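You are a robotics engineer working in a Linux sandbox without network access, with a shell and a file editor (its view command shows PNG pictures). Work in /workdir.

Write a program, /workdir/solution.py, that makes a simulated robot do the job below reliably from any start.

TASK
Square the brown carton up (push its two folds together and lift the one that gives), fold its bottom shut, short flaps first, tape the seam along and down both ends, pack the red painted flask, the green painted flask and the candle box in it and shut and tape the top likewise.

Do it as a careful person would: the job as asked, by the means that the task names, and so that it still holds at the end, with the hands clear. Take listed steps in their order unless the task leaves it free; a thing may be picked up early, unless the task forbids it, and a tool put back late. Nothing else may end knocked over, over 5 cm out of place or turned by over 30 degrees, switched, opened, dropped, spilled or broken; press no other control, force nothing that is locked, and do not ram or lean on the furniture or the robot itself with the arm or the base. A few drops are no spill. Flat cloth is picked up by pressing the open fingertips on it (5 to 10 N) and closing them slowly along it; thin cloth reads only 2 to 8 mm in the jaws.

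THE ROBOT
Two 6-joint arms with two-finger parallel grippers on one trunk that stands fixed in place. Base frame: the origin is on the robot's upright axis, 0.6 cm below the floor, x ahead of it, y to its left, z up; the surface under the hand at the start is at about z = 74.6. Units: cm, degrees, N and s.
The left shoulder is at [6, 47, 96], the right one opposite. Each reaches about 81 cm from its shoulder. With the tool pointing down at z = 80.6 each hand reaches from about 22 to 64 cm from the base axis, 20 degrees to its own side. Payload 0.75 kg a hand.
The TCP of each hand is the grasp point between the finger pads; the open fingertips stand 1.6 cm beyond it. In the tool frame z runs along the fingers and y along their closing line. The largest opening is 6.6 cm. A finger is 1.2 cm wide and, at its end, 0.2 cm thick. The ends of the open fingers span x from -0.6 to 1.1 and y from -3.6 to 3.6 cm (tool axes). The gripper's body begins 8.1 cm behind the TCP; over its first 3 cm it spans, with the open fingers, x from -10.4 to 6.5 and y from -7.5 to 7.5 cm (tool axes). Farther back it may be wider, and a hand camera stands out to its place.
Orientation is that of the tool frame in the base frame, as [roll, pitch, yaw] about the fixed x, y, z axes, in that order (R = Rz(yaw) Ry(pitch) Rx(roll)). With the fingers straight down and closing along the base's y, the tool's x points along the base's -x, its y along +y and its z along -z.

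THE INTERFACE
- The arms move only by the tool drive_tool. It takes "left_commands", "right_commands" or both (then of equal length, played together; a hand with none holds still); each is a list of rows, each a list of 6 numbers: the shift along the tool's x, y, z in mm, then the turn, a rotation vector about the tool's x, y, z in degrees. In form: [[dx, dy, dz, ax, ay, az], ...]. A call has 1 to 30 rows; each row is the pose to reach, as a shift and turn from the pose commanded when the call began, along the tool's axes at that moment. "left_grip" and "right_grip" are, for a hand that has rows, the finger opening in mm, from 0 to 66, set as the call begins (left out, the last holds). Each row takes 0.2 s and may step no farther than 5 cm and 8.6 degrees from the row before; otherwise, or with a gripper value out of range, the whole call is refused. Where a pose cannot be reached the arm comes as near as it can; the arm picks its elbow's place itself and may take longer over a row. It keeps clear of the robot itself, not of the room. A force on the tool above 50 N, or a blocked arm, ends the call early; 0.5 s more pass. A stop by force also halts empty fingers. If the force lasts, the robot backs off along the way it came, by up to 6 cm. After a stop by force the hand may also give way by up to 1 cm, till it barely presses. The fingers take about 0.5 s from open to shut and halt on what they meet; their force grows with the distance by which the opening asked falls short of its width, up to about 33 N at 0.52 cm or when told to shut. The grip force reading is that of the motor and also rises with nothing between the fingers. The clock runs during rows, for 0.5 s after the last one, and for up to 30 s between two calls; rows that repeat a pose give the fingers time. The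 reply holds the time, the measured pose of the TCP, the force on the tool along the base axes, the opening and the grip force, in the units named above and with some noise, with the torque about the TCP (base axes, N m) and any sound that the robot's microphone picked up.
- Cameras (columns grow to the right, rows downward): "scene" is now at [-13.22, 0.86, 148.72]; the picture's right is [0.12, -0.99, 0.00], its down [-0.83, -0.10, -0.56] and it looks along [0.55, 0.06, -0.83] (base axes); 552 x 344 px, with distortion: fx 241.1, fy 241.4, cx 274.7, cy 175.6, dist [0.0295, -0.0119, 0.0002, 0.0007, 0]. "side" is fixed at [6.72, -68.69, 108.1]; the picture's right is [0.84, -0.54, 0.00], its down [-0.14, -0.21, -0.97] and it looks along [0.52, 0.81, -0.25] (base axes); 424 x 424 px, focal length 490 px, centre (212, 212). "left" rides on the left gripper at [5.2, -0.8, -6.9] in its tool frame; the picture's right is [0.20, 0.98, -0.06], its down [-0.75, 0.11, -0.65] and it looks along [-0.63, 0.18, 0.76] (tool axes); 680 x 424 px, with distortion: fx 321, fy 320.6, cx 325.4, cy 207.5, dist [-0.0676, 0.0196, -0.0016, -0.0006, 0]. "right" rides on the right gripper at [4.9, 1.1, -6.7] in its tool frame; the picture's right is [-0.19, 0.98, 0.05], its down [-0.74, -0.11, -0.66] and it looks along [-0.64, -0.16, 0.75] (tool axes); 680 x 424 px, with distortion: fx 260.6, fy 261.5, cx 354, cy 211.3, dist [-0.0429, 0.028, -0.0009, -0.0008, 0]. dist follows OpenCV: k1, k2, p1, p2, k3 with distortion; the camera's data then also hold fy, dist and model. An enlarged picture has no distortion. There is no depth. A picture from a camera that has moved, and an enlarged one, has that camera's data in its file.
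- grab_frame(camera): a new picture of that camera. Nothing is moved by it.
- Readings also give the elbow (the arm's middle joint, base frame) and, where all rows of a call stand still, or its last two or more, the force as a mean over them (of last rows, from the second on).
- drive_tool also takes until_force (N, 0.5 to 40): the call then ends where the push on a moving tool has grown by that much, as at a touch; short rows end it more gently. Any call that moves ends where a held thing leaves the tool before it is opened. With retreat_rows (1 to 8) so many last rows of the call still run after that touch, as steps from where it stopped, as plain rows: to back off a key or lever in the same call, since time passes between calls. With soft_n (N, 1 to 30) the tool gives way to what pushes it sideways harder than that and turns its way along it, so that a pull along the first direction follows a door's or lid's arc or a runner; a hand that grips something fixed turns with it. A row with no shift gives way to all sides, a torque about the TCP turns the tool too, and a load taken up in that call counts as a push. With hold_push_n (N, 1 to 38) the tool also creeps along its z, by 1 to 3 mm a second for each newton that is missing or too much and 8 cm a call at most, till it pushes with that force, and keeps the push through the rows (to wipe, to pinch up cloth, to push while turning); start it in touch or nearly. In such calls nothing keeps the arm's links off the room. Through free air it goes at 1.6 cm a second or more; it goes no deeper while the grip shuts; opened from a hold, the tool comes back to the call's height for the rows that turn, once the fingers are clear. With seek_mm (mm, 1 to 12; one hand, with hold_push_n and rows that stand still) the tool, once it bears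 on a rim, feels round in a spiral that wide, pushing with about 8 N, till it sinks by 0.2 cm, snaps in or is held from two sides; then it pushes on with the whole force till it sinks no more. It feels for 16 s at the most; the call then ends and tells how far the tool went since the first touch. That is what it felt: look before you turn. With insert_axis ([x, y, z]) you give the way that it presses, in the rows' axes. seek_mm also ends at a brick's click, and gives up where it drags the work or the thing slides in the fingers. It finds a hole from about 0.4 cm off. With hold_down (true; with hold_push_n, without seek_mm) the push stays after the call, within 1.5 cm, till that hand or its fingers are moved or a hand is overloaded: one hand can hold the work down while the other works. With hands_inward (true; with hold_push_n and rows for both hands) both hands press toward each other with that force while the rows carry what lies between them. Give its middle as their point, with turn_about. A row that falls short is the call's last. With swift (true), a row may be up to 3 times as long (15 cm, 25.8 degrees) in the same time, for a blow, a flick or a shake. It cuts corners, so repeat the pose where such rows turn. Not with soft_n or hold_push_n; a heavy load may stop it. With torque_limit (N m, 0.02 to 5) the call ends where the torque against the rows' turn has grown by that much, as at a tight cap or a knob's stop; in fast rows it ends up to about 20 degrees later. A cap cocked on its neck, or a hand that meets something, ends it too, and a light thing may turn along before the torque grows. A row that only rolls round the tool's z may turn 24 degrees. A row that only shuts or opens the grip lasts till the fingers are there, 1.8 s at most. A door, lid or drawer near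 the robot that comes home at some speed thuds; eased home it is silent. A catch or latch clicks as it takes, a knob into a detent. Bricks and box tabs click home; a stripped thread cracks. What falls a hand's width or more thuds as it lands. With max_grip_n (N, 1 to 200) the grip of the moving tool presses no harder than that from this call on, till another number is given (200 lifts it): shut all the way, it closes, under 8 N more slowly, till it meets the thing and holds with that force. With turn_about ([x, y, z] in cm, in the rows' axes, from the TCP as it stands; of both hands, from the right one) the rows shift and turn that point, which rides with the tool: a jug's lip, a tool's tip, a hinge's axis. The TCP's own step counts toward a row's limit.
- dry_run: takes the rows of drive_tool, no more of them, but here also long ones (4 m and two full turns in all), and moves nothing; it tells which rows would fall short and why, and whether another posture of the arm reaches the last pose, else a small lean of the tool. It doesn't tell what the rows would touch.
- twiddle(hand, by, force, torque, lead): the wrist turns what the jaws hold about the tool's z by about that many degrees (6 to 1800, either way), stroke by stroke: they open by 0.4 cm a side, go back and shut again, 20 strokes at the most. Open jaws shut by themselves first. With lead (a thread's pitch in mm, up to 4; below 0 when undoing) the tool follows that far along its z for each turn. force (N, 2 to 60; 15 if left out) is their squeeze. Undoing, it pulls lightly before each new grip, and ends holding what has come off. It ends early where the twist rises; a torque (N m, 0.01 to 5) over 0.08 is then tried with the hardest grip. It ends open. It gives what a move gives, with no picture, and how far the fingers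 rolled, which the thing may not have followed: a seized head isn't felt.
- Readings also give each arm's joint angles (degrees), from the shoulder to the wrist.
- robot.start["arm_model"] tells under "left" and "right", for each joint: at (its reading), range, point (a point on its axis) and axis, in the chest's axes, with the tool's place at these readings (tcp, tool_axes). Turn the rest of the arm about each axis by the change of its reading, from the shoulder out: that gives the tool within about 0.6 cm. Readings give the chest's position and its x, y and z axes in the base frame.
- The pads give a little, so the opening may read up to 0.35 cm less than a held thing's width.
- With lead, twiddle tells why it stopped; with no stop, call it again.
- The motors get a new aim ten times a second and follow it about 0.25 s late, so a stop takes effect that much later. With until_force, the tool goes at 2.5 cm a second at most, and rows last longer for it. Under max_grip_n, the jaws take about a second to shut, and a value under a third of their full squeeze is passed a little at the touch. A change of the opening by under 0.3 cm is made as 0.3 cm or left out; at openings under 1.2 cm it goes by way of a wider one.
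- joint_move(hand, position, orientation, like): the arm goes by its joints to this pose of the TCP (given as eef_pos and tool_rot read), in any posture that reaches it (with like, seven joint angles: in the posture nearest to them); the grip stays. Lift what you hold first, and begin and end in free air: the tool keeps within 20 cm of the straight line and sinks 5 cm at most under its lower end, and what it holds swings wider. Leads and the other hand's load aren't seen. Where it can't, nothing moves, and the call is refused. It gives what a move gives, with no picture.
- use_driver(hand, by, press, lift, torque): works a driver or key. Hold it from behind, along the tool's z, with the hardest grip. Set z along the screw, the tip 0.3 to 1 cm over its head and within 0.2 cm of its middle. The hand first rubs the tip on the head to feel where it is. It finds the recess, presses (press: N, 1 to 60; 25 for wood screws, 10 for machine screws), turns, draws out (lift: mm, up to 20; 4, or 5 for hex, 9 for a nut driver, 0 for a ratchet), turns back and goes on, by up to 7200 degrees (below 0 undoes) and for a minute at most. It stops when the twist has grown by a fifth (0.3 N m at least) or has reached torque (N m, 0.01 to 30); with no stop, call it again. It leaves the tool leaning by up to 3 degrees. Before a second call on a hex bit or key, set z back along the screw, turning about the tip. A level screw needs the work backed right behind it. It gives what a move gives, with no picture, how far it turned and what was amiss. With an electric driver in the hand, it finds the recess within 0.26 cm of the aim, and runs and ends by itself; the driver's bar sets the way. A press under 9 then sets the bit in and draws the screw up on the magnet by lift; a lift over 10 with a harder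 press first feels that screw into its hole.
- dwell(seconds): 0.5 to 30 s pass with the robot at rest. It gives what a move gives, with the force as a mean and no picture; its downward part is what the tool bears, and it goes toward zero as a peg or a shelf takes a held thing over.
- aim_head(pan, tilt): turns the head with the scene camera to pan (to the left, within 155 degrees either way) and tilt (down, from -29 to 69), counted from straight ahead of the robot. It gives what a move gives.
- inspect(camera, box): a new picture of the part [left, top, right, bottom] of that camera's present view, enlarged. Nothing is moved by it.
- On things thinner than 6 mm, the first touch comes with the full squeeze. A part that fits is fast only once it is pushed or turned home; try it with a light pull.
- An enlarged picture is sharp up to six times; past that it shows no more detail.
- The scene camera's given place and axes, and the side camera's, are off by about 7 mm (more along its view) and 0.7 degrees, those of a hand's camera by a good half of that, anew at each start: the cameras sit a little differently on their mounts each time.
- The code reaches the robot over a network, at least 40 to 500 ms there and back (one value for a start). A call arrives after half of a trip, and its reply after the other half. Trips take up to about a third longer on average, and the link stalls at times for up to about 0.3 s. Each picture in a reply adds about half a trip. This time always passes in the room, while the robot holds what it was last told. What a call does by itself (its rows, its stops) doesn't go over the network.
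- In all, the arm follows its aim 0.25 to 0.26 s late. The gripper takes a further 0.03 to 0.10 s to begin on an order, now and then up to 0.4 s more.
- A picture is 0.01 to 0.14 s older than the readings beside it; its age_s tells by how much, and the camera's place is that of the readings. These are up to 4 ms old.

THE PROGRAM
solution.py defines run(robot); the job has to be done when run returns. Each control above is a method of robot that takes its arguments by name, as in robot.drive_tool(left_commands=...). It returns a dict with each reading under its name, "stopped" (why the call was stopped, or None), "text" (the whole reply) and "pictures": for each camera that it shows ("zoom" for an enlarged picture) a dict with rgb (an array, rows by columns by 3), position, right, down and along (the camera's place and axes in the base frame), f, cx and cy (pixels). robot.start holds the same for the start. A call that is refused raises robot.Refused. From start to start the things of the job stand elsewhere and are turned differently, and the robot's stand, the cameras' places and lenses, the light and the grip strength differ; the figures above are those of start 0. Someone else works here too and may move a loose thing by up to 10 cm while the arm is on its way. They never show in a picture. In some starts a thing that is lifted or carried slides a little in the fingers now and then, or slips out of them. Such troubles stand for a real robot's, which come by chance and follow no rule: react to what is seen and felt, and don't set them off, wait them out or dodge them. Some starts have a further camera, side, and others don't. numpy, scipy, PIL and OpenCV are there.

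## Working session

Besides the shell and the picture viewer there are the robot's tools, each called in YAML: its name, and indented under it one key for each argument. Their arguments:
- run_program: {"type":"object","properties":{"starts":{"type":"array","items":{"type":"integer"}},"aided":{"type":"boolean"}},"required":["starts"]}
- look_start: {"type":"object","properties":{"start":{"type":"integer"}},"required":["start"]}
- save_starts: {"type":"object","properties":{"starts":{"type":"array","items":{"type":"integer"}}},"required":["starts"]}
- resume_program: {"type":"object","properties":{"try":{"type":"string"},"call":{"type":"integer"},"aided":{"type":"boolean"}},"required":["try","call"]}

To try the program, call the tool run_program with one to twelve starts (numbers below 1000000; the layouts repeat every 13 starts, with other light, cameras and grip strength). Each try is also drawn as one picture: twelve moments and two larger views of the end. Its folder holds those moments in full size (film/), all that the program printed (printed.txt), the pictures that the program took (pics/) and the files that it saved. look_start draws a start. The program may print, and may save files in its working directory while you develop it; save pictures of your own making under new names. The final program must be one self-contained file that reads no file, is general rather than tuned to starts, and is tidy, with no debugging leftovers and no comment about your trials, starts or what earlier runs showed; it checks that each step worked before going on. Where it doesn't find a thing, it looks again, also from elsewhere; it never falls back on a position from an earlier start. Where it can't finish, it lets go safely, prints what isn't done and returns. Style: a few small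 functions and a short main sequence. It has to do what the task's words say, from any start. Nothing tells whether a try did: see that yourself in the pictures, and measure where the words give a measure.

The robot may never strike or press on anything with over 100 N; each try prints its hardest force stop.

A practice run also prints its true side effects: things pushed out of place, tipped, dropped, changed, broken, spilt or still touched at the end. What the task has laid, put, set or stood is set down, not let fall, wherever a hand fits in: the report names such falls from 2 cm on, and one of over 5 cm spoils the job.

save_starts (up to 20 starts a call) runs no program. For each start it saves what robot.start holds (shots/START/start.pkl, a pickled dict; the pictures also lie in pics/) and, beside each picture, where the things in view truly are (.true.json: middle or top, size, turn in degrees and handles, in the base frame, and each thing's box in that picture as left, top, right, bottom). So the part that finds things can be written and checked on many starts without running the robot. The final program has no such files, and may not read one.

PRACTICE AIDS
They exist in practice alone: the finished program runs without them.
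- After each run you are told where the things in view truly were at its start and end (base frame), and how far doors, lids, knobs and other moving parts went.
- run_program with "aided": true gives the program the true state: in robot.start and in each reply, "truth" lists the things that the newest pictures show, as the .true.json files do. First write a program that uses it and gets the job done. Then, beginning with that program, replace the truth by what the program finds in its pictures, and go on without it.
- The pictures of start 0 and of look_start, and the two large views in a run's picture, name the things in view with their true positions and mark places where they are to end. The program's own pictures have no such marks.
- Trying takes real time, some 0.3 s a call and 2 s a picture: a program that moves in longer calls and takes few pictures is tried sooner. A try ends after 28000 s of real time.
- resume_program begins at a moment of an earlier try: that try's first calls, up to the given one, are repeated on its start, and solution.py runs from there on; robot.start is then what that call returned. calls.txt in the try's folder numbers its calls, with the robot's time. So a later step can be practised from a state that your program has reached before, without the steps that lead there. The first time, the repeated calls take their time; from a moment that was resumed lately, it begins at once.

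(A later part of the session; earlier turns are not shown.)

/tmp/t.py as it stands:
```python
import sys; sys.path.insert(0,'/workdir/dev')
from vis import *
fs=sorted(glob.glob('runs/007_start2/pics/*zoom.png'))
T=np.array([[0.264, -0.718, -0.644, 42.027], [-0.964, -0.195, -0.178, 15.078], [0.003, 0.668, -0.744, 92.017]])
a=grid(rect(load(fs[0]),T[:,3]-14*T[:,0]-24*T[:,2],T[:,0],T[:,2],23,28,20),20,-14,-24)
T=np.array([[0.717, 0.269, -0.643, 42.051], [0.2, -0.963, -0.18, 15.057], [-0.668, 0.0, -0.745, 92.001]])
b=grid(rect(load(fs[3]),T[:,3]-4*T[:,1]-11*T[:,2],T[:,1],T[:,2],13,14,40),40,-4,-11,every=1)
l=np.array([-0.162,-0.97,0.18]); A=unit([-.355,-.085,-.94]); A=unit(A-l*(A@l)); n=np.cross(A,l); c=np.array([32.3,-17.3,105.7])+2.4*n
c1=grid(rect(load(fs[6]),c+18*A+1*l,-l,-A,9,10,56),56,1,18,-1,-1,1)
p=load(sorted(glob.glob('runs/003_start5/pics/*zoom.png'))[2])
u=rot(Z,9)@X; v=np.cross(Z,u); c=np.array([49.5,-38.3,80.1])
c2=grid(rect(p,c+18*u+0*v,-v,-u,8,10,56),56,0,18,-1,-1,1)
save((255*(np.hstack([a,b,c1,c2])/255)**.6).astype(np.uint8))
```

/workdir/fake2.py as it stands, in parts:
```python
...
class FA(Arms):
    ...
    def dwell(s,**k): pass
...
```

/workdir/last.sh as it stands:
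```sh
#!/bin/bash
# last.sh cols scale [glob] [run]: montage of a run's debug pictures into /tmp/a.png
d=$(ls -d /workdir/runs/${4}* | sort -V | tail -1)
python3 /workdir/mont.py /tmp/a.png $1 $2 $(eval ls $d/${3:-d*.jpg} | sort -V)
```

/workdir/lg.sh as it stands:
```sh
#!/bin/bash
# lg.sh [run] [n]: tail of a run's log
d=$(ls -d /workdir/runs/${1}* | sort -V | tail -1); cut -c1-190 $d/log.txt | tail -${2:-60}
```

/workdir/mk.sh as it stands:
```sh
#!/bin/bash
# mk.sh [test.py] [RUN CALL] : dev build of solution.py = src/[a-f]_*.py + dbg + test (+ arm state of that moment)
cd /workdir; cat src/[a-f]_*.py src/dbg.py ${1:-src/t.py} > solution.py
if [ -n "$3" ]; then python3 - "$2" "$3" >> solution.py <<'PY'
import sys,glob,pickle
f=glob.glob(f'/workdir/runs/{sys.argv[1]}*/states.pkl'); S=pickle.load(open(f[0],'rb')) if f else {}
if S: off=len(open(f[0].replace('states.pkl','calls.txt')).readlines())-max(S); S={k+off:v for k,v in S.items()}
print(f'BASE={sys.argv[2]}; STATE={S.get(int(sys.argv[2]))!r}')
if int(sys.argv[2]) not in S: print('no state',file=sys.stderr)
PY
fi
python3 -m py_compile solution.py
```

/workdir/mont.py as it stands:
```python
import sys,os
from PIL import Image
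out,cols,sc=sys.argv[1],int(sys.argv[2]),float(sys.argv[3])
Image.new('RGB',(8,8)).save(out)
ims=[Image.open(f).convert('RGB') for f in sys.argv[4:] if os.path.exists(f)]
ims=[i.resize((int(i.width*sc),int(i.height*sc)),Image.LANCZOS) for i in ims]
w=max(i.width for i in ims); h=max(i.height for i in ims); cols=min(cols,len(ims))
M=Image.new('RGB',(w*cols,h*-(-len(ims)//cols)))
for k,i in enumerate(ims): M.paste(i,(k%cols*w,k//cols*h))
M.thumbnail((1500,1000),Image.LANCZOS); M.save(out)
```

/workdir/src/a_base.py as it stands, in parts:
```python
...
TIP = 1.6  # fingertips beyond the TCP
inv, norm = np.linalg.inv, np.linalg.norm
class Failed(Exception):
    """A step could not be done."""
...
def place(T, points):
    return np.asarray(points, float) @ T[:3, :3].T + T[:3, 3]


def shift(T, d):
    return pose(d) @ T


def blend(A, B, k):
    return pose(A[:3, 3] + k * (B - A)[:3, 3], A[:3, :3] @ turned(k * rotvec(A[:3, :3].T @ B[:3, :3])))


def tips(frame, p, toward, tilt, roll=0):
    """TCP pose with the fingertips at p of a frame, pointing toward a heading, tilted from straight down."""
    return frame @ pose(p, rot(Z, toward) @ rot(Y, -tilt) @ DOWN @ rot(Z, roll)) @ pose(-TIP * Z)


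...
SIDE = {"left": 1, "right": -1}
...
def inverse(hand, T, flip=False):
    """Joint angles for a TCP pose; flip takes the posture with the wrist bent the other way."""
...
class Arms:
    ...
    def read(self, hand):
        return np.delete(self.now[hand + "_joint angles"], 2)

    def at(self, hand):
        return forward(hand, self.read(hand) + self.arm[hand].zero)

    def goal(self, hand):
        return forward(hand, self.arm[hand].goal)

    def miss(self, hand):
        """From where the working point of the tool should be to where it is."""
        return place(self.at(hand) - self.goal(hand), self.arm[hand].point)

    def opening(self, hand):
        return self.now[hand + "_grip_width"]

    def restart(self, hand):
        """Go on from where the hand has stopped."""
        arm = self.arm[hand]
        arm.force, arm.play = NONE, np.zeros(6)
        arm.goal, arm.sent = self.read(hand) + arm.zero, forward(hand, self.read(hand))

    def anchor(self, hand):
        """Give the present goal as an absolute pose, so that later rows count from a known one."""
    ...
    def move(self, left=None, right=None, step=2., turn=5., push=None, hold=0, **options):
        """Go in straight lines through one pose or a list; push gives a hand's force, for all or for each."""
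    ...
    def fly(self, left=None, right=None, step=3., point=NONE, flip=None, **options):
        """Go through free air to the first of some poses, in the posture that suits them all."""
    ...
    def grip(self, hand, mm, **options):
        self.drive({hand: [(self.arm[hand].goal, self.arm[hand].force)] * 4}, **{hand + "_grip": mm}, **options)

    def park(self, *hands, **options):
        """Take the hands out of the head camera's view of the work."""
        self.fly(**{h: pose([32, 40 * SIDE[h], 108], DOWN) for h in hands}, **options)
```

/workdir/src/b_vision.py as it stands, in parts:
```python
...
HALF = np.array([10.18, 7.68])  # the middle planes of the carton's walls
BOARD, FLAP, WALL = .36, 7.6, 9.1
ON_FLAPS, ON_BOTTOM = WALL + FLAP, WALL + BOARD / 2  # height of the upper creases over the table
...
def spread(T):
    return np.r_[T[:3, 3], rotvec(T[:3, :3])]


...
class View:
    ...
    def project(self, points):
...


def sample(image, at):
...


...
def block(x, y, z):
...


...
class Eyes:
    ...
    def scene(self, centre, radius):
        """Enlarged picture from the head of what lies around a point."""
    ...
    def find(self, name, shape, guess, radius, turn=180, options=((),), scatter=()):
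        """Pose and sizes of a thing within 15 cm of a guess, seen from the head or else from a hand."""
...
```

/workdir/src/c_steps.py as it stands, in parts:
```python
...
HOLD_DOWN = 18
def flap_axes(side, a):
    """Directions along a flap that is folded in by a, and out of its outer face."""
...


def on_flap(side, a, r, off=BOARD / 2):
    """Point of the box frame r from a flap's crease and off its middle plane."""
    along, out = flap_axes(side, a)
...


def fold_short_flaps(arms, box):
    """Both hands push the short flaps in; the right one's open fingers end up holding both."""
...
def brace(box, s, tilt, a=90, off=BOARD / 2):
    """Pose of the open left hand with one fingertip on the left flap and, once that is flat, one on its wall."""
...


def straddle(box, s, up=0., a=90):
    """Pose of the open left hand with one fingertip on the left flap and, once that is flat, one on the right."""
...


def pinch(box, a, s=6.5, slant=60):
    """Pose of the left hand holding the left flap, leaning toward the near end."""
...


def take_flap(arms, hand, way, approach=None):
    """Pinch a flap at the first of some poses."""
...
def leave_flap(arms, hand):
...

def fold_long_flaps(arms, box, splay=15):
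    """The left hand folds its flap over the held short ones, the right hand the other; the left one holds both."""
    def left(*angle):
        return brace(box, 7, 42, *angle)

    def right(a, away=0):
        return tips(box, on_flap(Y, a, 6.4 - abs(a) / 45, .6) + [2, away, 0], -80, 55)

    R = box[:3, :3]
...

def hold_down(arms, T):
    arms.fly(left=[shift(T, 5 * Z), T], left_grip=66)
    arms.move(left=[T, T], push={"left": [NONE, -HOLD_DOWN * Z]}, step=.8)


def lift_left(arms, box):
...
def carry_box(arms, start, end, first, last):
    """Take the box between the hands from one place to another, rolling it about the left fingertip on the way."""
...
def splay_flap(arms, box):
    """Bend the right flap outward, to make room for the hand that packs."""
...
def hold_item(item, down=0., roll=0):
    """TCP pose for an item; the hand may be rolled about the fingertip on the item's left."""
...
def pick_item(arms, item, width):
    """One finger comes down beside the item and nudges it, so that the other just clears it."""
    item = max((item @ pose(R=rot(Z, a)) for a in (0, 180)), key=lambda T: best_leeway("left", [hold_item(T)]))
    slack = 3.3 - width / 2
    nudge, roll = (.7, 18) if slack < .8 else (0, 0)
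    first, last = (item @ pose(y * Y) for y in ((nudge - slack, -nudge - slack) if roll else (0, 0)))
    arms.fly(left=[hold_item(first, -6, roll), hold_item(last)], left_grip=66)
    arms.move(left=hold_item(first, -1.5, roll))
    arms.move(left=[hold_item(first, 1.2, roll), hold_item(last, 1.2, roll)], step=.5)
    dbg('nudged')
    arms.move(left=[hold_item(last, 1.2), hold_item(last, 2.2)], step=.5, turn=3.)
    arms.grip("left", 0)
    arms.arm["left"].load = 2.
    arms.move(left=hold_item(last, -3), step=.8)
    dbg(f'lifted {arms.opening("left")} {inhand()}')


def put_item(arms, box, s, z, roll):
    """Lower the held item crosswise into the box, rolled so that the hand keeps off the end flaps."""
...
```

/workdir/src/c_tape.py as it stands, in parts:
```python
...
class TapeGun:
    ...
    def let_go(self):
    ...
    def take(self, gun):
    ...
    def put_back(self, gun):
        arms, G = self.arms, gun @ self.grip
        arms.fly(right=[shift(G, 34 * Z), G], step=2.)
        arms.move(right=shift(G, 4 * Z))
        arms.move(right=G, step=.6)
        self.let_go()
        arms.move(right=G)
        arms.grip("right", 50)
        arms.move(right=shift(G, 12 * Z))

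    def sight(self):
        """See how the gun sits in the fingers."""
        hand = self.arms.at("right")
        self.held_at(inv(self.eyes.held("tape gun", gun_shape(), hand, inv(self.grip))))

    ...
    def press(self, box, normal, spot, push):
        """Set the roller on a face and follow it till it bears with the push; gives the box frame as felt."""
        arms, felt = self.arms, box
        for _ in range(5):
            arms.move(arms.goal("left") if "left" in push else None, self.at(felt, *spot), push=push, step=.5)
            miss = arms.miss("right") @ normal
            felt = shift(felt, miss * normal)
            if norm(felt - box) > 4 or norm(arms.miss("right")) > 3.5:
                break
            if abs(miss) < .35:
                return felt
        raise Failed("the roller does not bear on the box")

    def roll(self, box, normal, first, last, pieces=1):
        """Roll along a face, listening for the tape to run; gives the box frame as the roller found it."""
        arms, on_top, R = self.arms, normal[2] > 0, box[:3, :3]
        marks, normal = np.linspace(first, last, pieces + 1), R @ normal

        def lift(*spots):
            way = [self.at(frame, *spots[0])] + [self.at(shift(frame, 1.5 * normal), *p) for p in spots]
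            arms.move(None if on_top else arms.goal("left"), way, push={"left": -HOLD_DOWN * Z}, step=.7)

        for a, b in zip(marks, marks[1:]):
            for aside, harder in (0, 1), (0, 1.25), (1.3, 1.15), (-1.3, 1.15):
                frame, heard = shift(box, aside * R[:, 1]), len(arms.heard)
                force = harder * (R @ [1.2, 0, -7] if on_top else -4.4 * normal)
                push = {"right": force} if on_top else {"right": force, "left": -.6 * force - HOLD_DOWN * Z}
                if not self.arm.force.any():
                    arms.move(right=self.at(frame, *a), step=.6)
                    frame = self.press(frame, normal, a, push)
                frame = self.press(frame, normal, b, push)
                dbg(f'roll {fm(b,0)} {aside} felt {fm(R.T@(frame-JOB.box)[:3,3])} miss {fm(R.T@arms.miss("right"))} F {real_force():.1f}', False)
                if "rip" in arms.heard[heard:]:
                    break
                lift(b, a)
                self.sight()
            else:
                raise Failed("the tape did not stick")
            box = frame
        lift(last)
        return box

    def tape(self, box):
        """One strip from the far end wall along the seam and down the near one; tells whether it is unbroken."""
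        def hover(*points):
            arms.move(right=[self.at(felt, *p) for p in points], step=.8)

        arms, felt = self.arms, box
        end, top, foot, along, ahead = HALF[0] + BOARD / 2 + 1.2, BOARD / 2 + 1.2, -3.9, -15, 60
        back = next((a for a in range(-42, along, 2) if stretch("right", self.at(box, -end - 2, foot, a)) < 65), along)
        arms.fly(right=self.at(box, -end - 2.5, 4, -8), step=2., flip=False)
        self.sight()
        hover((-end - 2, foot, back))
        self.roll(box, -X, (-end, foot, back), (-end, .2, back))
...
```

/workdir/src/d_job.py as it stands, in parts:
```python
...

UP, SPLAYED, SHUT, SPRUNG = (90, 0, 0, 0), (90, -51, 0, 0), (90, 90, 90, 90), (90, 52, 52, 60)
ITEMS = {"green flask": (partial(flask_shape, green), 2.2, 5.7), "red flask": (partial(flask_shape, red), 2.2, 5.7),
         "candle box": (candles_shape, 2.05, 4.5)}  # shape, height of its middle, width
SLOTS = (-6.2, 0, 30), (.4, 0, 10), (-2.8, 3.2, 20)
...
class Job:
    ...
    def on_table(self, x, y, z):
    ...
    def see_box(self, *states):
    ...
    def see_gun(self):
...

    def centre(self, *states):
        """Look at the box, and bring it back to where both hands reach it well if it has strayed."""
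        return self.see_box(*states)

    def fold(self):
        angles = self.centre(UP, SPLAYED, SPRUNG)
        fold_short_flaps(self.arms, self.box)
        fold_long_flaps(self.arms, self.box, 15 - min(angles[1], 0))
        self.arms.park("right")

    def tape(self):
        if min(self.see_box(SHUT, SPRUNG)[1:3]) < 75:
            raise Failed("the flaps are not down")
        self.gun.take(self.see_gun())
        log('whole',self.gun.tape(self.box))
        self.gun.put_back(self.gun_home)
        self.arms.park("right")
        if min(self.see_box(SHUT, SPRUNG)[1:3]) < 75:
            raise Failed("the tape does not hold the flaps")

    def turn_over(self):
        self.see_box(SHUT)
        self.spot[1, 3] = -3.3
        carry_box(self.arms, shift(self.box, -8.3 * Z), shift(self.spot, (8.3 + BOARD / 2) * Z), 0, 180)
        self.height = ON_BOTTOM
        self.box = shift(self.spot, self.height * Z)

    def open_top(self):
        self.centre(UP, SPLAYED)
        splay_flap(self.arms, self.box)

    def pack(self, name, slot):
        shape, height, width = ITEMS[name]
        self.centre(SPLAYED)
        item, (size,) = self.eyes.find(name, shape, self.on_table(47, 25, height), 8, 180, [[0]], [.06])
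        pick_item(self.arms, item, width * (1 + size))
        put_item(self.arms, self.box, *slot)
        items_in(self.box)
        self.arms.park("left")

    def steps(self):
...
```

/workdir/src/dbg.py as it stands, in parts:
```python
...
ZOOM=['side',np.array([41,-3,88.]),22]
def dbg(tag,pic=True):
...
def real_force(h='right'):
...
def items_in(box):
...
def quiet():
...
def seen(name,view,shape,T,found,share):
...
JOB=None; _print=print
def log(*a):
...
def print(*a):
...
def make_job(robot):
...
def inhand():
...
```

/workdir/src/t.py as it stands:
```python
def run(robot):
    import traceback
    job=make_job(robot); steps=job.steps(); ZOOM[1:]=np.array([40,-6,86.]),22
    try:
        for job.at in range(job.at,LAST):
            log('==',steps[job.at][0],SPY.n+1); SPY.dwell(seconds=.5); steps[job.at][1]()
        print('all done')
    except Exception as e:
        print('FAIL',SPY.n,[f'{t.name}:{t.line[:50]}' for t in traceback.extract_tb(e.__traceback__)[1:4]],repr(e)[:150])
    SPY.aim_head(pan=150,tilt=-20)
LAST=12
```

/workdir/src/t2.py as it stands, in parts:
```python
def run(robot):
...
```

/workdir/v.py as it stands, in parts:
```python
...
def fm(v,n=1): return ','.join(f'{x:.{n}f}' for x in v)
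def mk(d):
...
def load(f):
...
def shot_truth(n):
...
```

View /tmp/a.png

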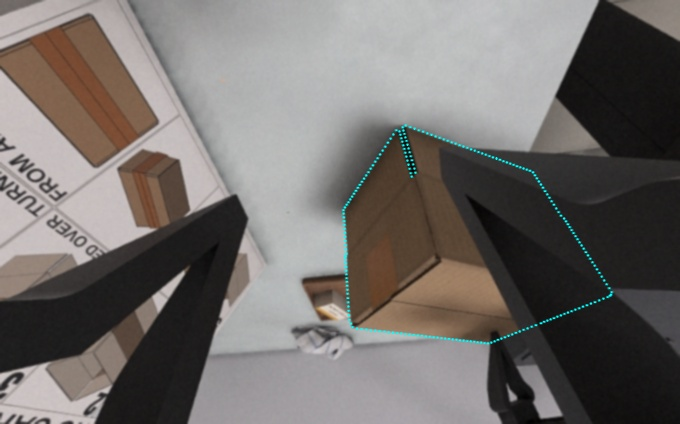

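```bash
cd /workdir
cat > /tmp/k.py <<'E'
exec(open('/workdir/v.py').read())
def ld(f):
    d=pickle.load(open('runs/'+f+'.pkl','rb')); v=mk(d['view']); v.rgb=np.float32(v.rgb); return v,d['T']
def contrast(view,box,P):
    c=np.log((view.rgb[...,0]+.02)/(view.rgb[...,2]+.02))
    f=lambda ys:np.median([sample(c,view.project(place(box,P+y*Y))) for y in ys],axis=0)
    return f((-1,0,1))-f((-5,-4,4,5))
for f in '084_start8/v0237','084_start8/v0258','084_start8/v0458','084_start8/v0180':
    v,T=ld(f); print(f,fm(contrast(v,T,block(np.arange(-10,11,2),[0],[.18])),2)); print('  ',fm(contrast(v,T,block([10.36],[0],np.arange(0,-8,-.5))),2))
v,T=ld('086_start8/v0224'); print(fm(contrast(v,T,block([-10.36],[0],np.arange(1,-8,-.5))),2))
E
python3 /tmp/k.py
```

```text
084_start8/v0237 0.87,0.56,0.56,0.56,0.59,0.57,0.60,0.59,0.57,0.61,0.55
   0.51,0.59,0.57,0.55,0.55,0.51,0.53,0.54,0.54,0.55,0.55,0.47,0.13,0.01,0.01,0.00
084_start8/v0258 -0.00,-0.00,0.00,-0.04,-0.10,-0.12,-0.10,-0.10,-0.05,0.01,0.00
   -0.01,-0.01,0.01,0.00,0.02,-0.01,0.02,0.11,0.22,0.24,0.25,0.14,0.01,-0.01,0.02,-0.01
084_start8/v0458 0.93,0.58,0.55,0.56,0.58,0.57,0.59,0.59,0.58,0.59,0.56
   0.41,0.33,0.22,0.23,0.21,0.22,0.21,0.20,0.17,0.15,0.15,0.17,0.13,0.02,0.01,-0.01
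084_start8/v0180 -0.01,0.01,0.07,-0.30,-0.18,-0.25,-0.09,0.18,0.18,0.02,0.09
   0.03,0.02,0.00,-0.02,0.01,-0.01,-0.00,0.02,0.00,0.00,-0.00,-0.00,0.01,0.01,0.01,0.01
-0.00,0.01,0.38,0.31,0.30,0.27,0.22,0.19,0.18,0.15,0.18,0.15,0.14,0.13,0.03,-0.00,-0.01,-0.02
```

```bash
cd /workdir && python3 - <<'E'
s=open('src/c_steps.py').read()
a=s.index('def fold_long_flaps'); b=s.index('def hold_down')
s=s[:a]+'''def crease_left_flap(arms, box):
    """Bend the left flap in by hand, since a fingertip that only pushes it slips off while it is stiff."""
    take_flap(arms, "left", [pinch(box, 0), pinch(box, 62)])
    A = [15, 30, 45, 62]
    push = [-4 * box[:3, :3] @ sum(flap_axes(-Y, a)) for a in A]
    arms.move(left=[pinch(box, a) for a in A], push={"left": push}, step=.7)
    dbg('long 1')
    arms.move(left=pinch(box, 36), step=.7)
    leave_flap(arms, "left")


def fold_long_flaps(arms, box, splay):
    """The left hand presses its flap down, the right hand the other; then the left one holds both."""
    def left(*angle):
        return brace(box, 7, 42, *angle)

    def right(a, away=0):
        return tips(box, on_flap(Y, a, 6.4 - abs(a) / 45, .6) + [2, away, 0], -80, 55)

    R = box[:3, :3]
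    arms.fly(left=[shift(left(15, 2), 7 * R[:, 0]), left(90)], left_grip=66)
    arms.move(left=left(15, 2))
    A = [30, 45, 60, 75, 90]
    arms.move(left=[left(a) for a in A], push={"left": [(30 - a) / 8 * R @ flap_axes(-Y, a)[1] for a in A]}, step=.7)
    arms.move(left=left(90), push={"left": -12 * Z}, step=.7)
    dbg('long 1 flat')
    if arms.arm["right"].force.any():
        arms.move(right=tips(box, [-3, 2, 10], -90, 20))
    outside = right(-splay, max(splay / 17, 0))
    arms.fly(right=[shift(outside, (4 + splay / 10) * Z), outside, right(90)], right_grip=0, point=TIP * Z)
    arms.move(right=[outside, right(-splay)])
    A = np.linspace(-splay, 90, 15)
    push = np.array([-np.clip((a + splay / 2) / 7, 0, 6) * R @ flap_axes(Y, a)[1] for a in A])
    arms.move(left(90), [right(a) for a in A], step=.6, push={"left": -push * [1, 1, 0] - 12 * Z, "right": push})
    arms.move(right=right(90), push={"right": -10 * Z})
    dbg('both flat')
    arms.move(left=[left(a) for a in (90, 70, 50, 30)] + [shift(left(30), 4 * Z)], step=1.)
    arms.fly(left=[straddle(box, 7, 3, 25), straddle(box, 7)], step=1.5, point=TIP * Z)
    A = [25, 45, 60, 75, 90]
    arms.move(left=[straddle(box, 7, 0, a) for a in A], push={"left": [(25 - a) / 10 * Z for a in A]}, step=.7)
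    arms.move(left=straddle(box, 7), push={"left": -HOLD_DOWN * Z})
    dbg('straddle')
    arms.move(right=shift(right(90), R @ [-4, 9, 7]), step=1.2)
    arms.park("right")


'''+s[b:]
open('src/c_steps.py','w').write(s)
s=open('src/d_job.py').read()
s=s.replace("""        fold_long_flaps(self.arms, self.box, 15 - min(angles[1], 0))
        self.arms.park("right")
""","""        crease_left_flap(self.arms, self.box)
        fold_long_flaps(self.arms, self.box, 15 - min(angles[1], 0))
""")
open('src/d_job.py','w').write(s)
E
cat > src/t2.py <<'E'
def run(robot):
    job=make_job(robot); arms,g,box=job.arms,job.gun,job.box; ZOOM[1:]=np.array([40,-6,86.]),22
    lift_left(arms,box); dbg('free')
    a=job.see_box(UP,SPLAYED,SPRUNG,SHUT)
    fold_long_flaps(arms,job.box,15-a[1])
    job.see_box(UP,SPLAYED,SPRUNG,SHUT)
    quiet()
E
./mk.sh src/t2.py 084_start8 178
```

```text
(no output)
```

resume_program:
  try: "084_start8"
  call: 178
  aided: true

```text
start 8: the program ran to its end; ended at 469 s after 31 calls; force stops 0; side effects: carton back bottom is still touched; carton front bottom is still touched; picture: runs/087_start8/film.png
truly, at the start (base frame, cm): brown carton middle [47.0, -7.4, 74.0], turned -95.0 degrees; red painted flask middle [42.3, 24.7, 76.0], turned 86.0 degrees; brown carton inside top [43.0, -7.0, 81.7], turned -95.0 degrees; green painted flask middle [50.5, 26.2, 76.0], turned -99.0 degrees; candle box middle [59.6, 25.7, 75.9], turned 111.0 degrees; brown carton left bottom flap middle [39.2, -4.2, 74.7], turned to 0.0 degrees (shut 90.0, open 0.0); brown carton front bottom flap middle [38.6, -6.7, 74.0], turned to 0.0 degrees (shut 90.0, open 0.0); brown carton back bottom flap middle [37.4, -21.6, 74.9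], turned to 0.0 degrees (shut 90.0, open 0.0); brown carton left wall middle [47.2, -4.9, 74.7], turned to 2.0 degrees (shut 90.0, open 0.0); order tray middle [51.3, 25.8, 74.7], turned -90.0 degrees; brown carton back wall middle [45.7, -22.3, 74.9], turned to 178.0 degrees (shut 90.0, open 0.0); brown carton left top flap middle [55.2, -5.6, 74.7], turned to 0.0 degrees (shut 90.0, open 0.0); brown carton front top flap middle [55.3, -8.1, 74.0], turned to 0.0 degrees (shut 90.0, open 0.0); brown carton back top flap middle [54.1, -23.0, 74.9], turned to 0.0 degrees (shut 90.0, open 0.0); red tape gun middle [49.1, -42.2, 76.8], turned 50.0 degrees
truly, at the end (base frame, cm): brown carton middle [45.3, 2.8, 86.0], turned 146.0 degrees; red painted flask middle [42.3, 24.7, 76.0], turned 86.0 degrees; brown carton inside top [40.9, -3.6, 90.0], turned 146.0 degrees; green painted flask middle [50.5, 26.2, 76.0], turned -99.0 degrees; candle box middle [59.6, 25.7, 75.9], turned 111.0 degrees; brown carton right bottom flap middle [35.7, 0.0, 90.2], turned to 90.0 degrees (shut 90.0, open 0.0); brown carton right wall middle [32.5, 2.2, 86.0], turned to 90.0 degrees (shut 90.0, open 0.0); brown carton back bottom flap middle [38.8, -6.8, 90.5], turned to 90.3 degrees (shut 90.0, open 0.0); brown carton front bottom flap middle [43.1, -0.4, 90.6], turned to 90.3 degrees (shut 90.0, open 0.0); brown carton back wall middle [36.6, -9.9, 86.0], turned to 90.0 degrees (shut 90.0, open 0.0); brown carton left bottom flap middle [46.2, -7.2, 90.2], turned to 90.0 degrees (shut 90.0, open 0.0); brown carton right top flap middle [32.5, 2.2, 78.0], turned to -0.0 degrees (shut 90.0, open 0.0); brown carton back top flap middle [36.6, -9.9, 77.6], turned to -0.2 degrees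 (shut 90.0, open 0.0); brown carton front top flap middle [45.3, 2.8, 77.6], turned to 0.1 degrees (shut 90.0, open 0.0); brown carton left wall middle [49.4, -9.3, 86.0], turned to 90.0 degrees (shut 90.0, open 0.0); brown carton left top flap middle [49.4, -9.3, 78.0], turned to 0.0 degrees (shut 90.0, open 0.0)
truly, parts that move: brown carton left bottom flap turns from 90 (shut) to 0 (open) degrees: 0 at the start, 0 to 95.8 on the way, 90 at the end; brown carton front bottom flap turns from 90 (shut) to 0 (open) degrees: 0 at the start, -0.9 to 90.3 on the way, 90.3 at the end; brown carton back bottom flap turns from 90 (shut) to 0 (open) degrees: 0 at the start, -2.1 to 90.3 on the way, 90.3 at the end; brown carton left wall turns from 90 (shut) to 0 (open) degrees: 2 at the start, 2 to 135 on the way, 90 at the end; brown carton back wall turns from 90 (shut) to 0 (open) degrees: 178 at the start, 45 to 178 on the way, 90 at the end; brown carton left top flap turns from 90 (shut) to 0 (open) degrees: 0 at the start, 0 to 0 on the way, 0 at the end; brown carton front top flap turns from 90 (shut) to 0 (open) degrees: 0 at the start, -2.9 to 0.7 on the way, 0.1 at the end; brown carton back top flap turns from 90 (shut) to 0 (open) degrees: 0 at the start, -0.3 to 2.9 on the way, -0.2 at the end
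```

```bash
cd /workdir && ./lg.sh 087 30; ./last.sh 3 .7
```

```text
free [185] C 45.3,2.8,86.0 146.0 90 W90 b87,87,52,52 t0,0,0,0 l-0.3,-0.1,0.3 r0.2,0.0,-0.2  
# box [187] 40.7,-3.4,90.8 146 (91,52,52,61) s0.71
long 1 flat [193] C 45.2,2.7,86.0 146.0 90 b90,90,90,52 t0,0,0,1 l-0.4,-0.1,-0.2 
both flat [198] C 45.1,2.5,86.0 146.0 90 b90,90,90,90 t0,0,-2,2 l-0.5,-0.3,-0.3 r0.0,0.1,0.1 
straddle [204] C 45.3,2.8,86.0 146.0 90 t0,0,0,0 l-0.3,-0.2,-0.0 
# box [208] 40.5,-3.4,90.8 146 (92,90,92,90) s0.95
```

View /tmp/a.png

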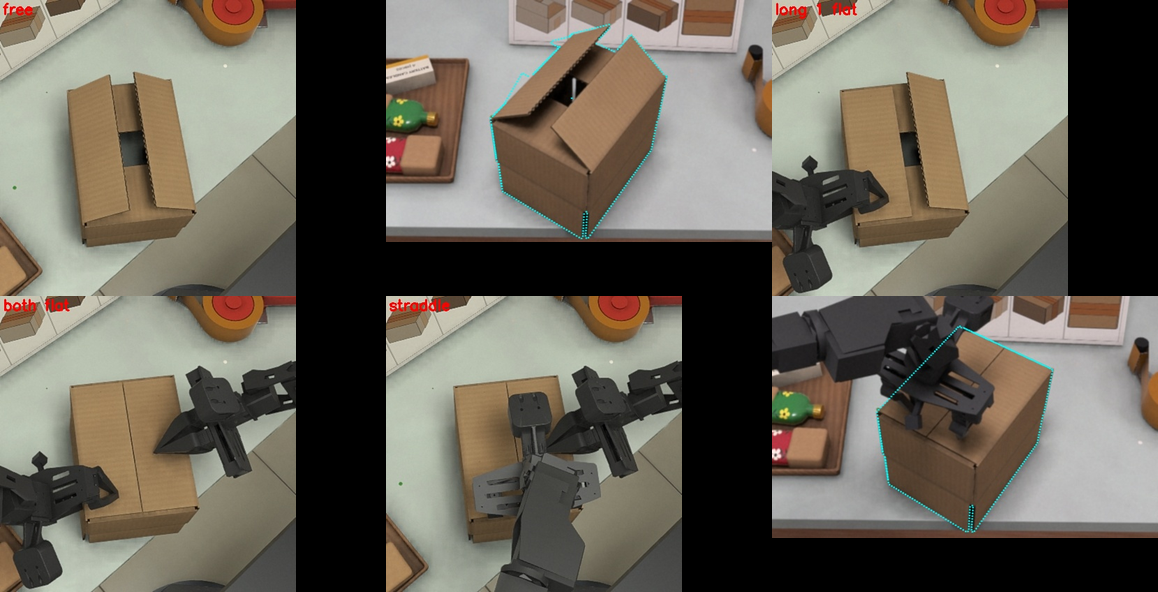

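```bash
cd /workdir && python3 - <<'E'
s=open('src/c_tape.py').read()
a=s.index('    def roll(')
s=s[:a]+'''    def roll(self, box, normal, first, last, pieces=1):
        """Roll along a face, listening for the tape to run."""
        arms, on_top, R = self.arms, normal[2] > 0, box[:3, :3]
        marks, normal, felt = np.linspace(first, last, pieces + 1), R @ normal, box

        def lift(*spots):
            way = [self.at(box, *spots[0])] + [self.at(shift(box, 1.5 * normal), *p) for p in spots]
            arms.move(None if on_top else arms.goal("left"), way, push={"left": -HOLD_DOWN * Z}, step=.7)

        for a, b in zip(marks, marks[1:]):
            for aside, harder in (0, 1), (0, 1.2), (1.3, 1.1), (-1.3, 1.1):
                heard, force = len(arms.heard), harder * (R @ [1.2, 0, -7.5] if on_top else -5.1 * normal)
                push = {"right": force} if on_top else {"right": force, "left": -.6 * force - HOLD_DOWN * Z}
                if not self.arm.force.any():
                    felt = shift(box, aside * R[:, 1])
                    arms.move(right=self.at(felt, *a), step=.6)
                    felt = self.press(felt, normal, a, push)
                felt = self.press(felt, normal, b, push)
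                dbg(f'roll {fm(b,0)} {aside} felt {fm(R.T@(felt-JOB.box)[:3,3])} miss {fm(R.T@arms.miss("right"))} F {real_force():.1f}', False)
                if "rip" in arms.heard[heard:]:
                    break
                lift(b, a)
                self.sight()
            else:
                raise Failed("the tape did not stick")
        lift(last)

    def tape(self, box):
        """One strip from the far end wall along the seam and down the near one; tells whether it is unbroken."""
        def hover(*points):
            arms.move(right=[self.at(box, *p) for p in points], step=.8)

        arms = self.arms
        end, top, back, along, ahead = HALF[0] + BOARD / 2 + 1.2, BOARD / 2 + 1.2, -8, -15, 60
        arms.fly(right=self.at(box, -end - 2.5, 4, 0), step=2., flip=False)
        self.sight()
        hover((-end - 2, -4, back))
        self.roll(box, -X, (-end, -4, back), (-end, -.5, back))
        heard = len(arms.heard)
        hover((-end - .5, top + 1.5, back), (-8.4, top + 1.5, along))
        self.roll(box, Z, (-8.4, top, along), (.3, top, along), 3)
        lift_left(arms, box)
        self.roll(box, Z, (.3, top, along), (8.8, top, along), 3)
        arms.fly(right=self.at(box, end + 1.2, top + 1, ahead), step=1., point=self.arm.point, flip=True)
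        hover((end + 1.2, -.8, ahead))
        dbg('corner')
        hold_down(arms, tips(box, [3, -3.5, BOARD / 2], 165, 14))
        corner = len(arms.heard)
        self.roll(box, X, (end, -.8, ahead), (end, -3.6, ahead))
        hover((end + 2, -3.6, ahead))
        lift_left(arms, box)
        hover((end + 6, top + 6, 45))
        dbg('cut')
        return "snap" not in arms.heard[heard:corner + 1]


def bare_spots(arms, eyes, box):
    """How many spots along the seam and down its two ends show no tape."""
    def bare(view, spots):
        orange = np.log((view.rgb[..., 0] + .02) / (view.rgb[..., 2] + .02))
        on, beside = (np.median([sample(orange, view.project(place(box, spots + y * Y))) for y in ys], axis=0)
                      for ys in ((-1, 0, 1), (-5, -4, 4, 5)))
        seen('tape ' + fm(on - beside, 2).replace('0.', '.'), view, partial(box_shape, 90), box, SHUT, 0)
        return (on - beside < .07).sum()

    end = block([HALF[0] + BOARD / 2], [0], [-1, -2.7, -4.4])
    count = bare(eyes.scene(box[:3, 3], 15), np.vstack([block(range(-9, 10, 2), [0], [BOARD / 2]), end]))
    arms.fly(right=tips(box, [-21, 17, 6], -52, 20), right_grip=66)
    count += bare(eyes.hand("right"), end * [-1, 1, 1])
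    arms.park("right")
    return count
'''
s=s.replace("if norm(felt - box) > 4 or","if norm(felt - box) > 4.5 or")
s=s.replace("push=push, step=.5)\n            miss","push=push, step=.4)\n            miss")
s=s.replace("""        arms.move(right=shift(G, 12 * Z))

    def sight""","""        arms.move(right=shift(G, 12 * Z))
        arms.park("right")

    def sight""")
s=s.replace("""        hand = self.arms.at("right")
        self.held_at""","""        if self.arms.opening("right") < 1:
            raise Failed("the tape gun has slipped out of the fingers")
        hand = self.arms.at("right")
        self.held_at""")
open('src/c_tape.py','w').write(s)

s=open('src/a_base.py').read()
s=s.replace('''    def park(self''','''    def back_off(self, hand):
        """Stop pushing and draw the hand back and up, as far as it reaches well."""
        self.restart(hand)
        self.anchor(hand)
        T = self.goal(hand)
        way = [shift(T, d * (Z - T[:3, 2]) / norm(Z - T[:3, 2])) for d in range(2, 16, 2)]
        self.move(**{hand: [T] + [T for T in way if inverse(hand, T)[2] > 50]}, step=1.)

    def park(self''')
open('src/a_base.py','w').write(s)

s=open('src/c_steps.py').read()
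s=s.replace('''def crease_left_flap''','''def drag_box(arms, box, goal):
    """Pull the open box over the table by its left flap."""
    take_flap(arms, "left", [pinch(box, 0), pinch(goal, 0)])
    arms.move(left=[pinch(blend(box, goal, k), 0) for k in (.25, .5, .75, 1)], step=.6, turn=2.)
    leave_flap(arms, "left")
    arms.park("left")


def crease_left_flap''')
s=s.replace('''    arms.arm["left"].load = 2.
    arms.move(left=hold_item(last, -3), step=.8)
    dbg(f'lifted {arms.opening("left")} {inhand()}')
''','''    if abs(arms.opening("left") + .15 - width) > .8:
        raise Failed("the fingers missed it")
    arms.arm["left"].load = 2.
    arms.move(left=hold_item(last, -3), step=.8)
    dbg(f'lifted {arms.opening("left")} {inhand()}')
''')
open('src/c_steps.py','w').write(s)

s=open('src/d_job.py').read()
a=s.index('    def centre(')
s=s[:a]+'''    def centre(self, *states):
        """Look at the box, and bring it back to where both hands reach it well if it has strayed."""
        for _ in range(3):
            angles, aim = self.see_box(*states), shift(self.spot, self.height * Z)
            if angles[2] > 20 or norm(spread(inv(aim) @ self.box) / [2.5, 2.5, 1, 1, 1, 6]) < 1:
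                return angles
            drag_box(self.arms, self.box, aim)
        return self.see_box(*states)

    def fold(self, right):
        _, right, left, _ = self.centre((90, right, 0, 0), (90, right, 0, 55), (90, right, 45, 85), SPRUNG, SHUT)
        if left < 20:
            fold_short_flaps(self.arms, self.box)
            crease_left_flap(self.arms, self.box)
        fold_long_flaps(self.arms, self.box, 15 - min(right, 52))
        if min(self.see_box(SHUT, SPRUNG)[1:3]) < 75:
            raise Failed("the flaps are not down")

    def shut(self, right):
        for first in True, False:
            self.fold(right)
            mark('tape')
            self.gun.take(self.see_gun())
            unbroken = self.gun.tape(self.box)
            self.gun.put_back(self.gun_home)
            if min(self.see_box(SHUT, SPRUNG)[1:3]) < 75:
                raise Failed("the tape does not hold the flaps")
            if bare_spots(self.arms, self.eyes, self.box):
                raise Failed("the tape has gaps")
            if unbroken:
                return
            print('# broken strip')

    def turn_over(self):
        self.see_box(SHUT)
        self.spot[1, 3] = -3.3
        carry_box(self.arms, shift(self.box, -8.3 * Z), shift(self.spot, (8.3 + BOARD / 2) * Z), 0, 180)
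        self.height = ON_BOTTOM
        self.box = shift(self.spot, self.height * Z)

    def open_top(self):
        if self.centre(UP, SPLAYED)[1] > -40:
            splay_flap(self.arms, self.box)

    def pack(self, name, slot):
        shape, height, width = ITEMS[name]
        self.centre(SPLAYED)
        item, (size,) = self.eyes.find(name, shape, self.on_table(47, 25, height), 8, 180, [[0]], [.06])
        pick_item(self.arms, item, width * (1 + size))
        put_item(self.arms, self.box, *slot)
        items_in(self.box)
        self.arms.park("left")

    def retreat(self):
        """Let go of the work, put the tool back and take the hands away."""
        arms = self.arms
        if arms.opening("right") < 1:
            self.gun.let_go()
        arms.arm["left"].load = 0.
        for hand in SIDE:
            arms.restart(hand)
            arms.anchor(hand)
            if not arms.arm[hand].load and arms.opening(hand) > .12:
                arms.grip(hand, min(66, 10 * arms.opening(hand) + 20))
        for hand in SIDE:
            arms.back_off(hand)
        arms.park("left")
        if self.gun.grip is not None:
            self.gun.put_back(self.gun_home)
        arms.park("right")

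    def steps(self):
        return [("find the carton", self.survey), ("square it up", self.square), ("stand it up", self.stand),
                ("shut and tape the bottom", partial(self.shut, UP[1])), ("turn it over", self.turn_over),
                ("open the top", self.open_top),
                *((f"pack the {name}", partial(self.pack, name, slot)) for name, slot in zip(ITEMS, SLOTS)),
                ("shut and tape the top", partial(self.shut, SPLAYED[1]))]
'''
s=s.replace("(90, 52, 52, 60)","(90, 52, 52, 87)").replace("for first in True, False:","for _ in range(2):")
open('src/d_job.py','w').write(s)
s=open('src/a_base.py').read()
s=s.replace('''        """Stop pushing and draw the hand back and up, as far as it reaches well."""
        self.restart(hand)
        self.anchor(hand)
''','''        """Draw the hand back and up, as far as it reaches well."""
''')
open('src/a_base.py','w').write(s)
E
cat >> src/dbg.py <<'E'
def mark(t): log('==',t,SPY.n)
E
cat > src/t.py <<'E'
def run(robot):
    import traceback
    job=make_job(robot); steps=job.steps(); ZOOM[1:]=np.array([40,-6,86.]),22
    def why(e): return f"{SPY.n} "+'>'.join(t.name for t in traceback.extract_tb(e.__traceback__)[1:5])+' '+repr(e)[:110]
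    try:
        for job.at in range(job.at,LAST):
            for k in range(TRIES):
                log('==',steps[job.at][0],SPY.n+1); SPY.dwell(seconds=.5)
                try: steps[job.at][1](); break
                except (Failed,robot.Refused) as e:
                    print('FAILED',why(e)); dbg('failed'); job.retreat(); dbg('retreated')
            else: print('gave up'); break
        else: print('all done')
    except Exception as e: print('CRASH',why(e),traceback.extract_tb(e.__traceback__)[-1].line)
    SPY.aim_head(pan=150,tilt=-20)
LAST=10; TRIES=2
E
python3 - <<'E'
import pickle,glob,json
exec(open('/workdir/v.py').read())
for n in range(13):
    t=shot_truth(n); print(n,[(k[:14],fm(v['centre'],0),fm(v.get('size',[]),0)) for k,v in t.items() if 'centre' in v and not any(w in k for w in('flap','wall','flask','candle','carton','tray','inside','gun'))])
E
./mk.sh src/t.py
```

```text
0 []
1 []
2 [('checked cloth', '71,50,77', ''), ('yellow t-shirt', '61,-68,79', '')]
3 [('checked cloth', '53,56,76', '')]
4 [('checked cloth', '58,49,76', '')]
5 []
6 []
7 [('checked cloth', '53,55,75', '')]
8 []
9 []
10 []
11 [('checked cloth', '56,57,76', '')]
12 [('checked cloth', '65,47,75', ''), ('leaflet', '77,-13,86', '42,19,26')]
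```

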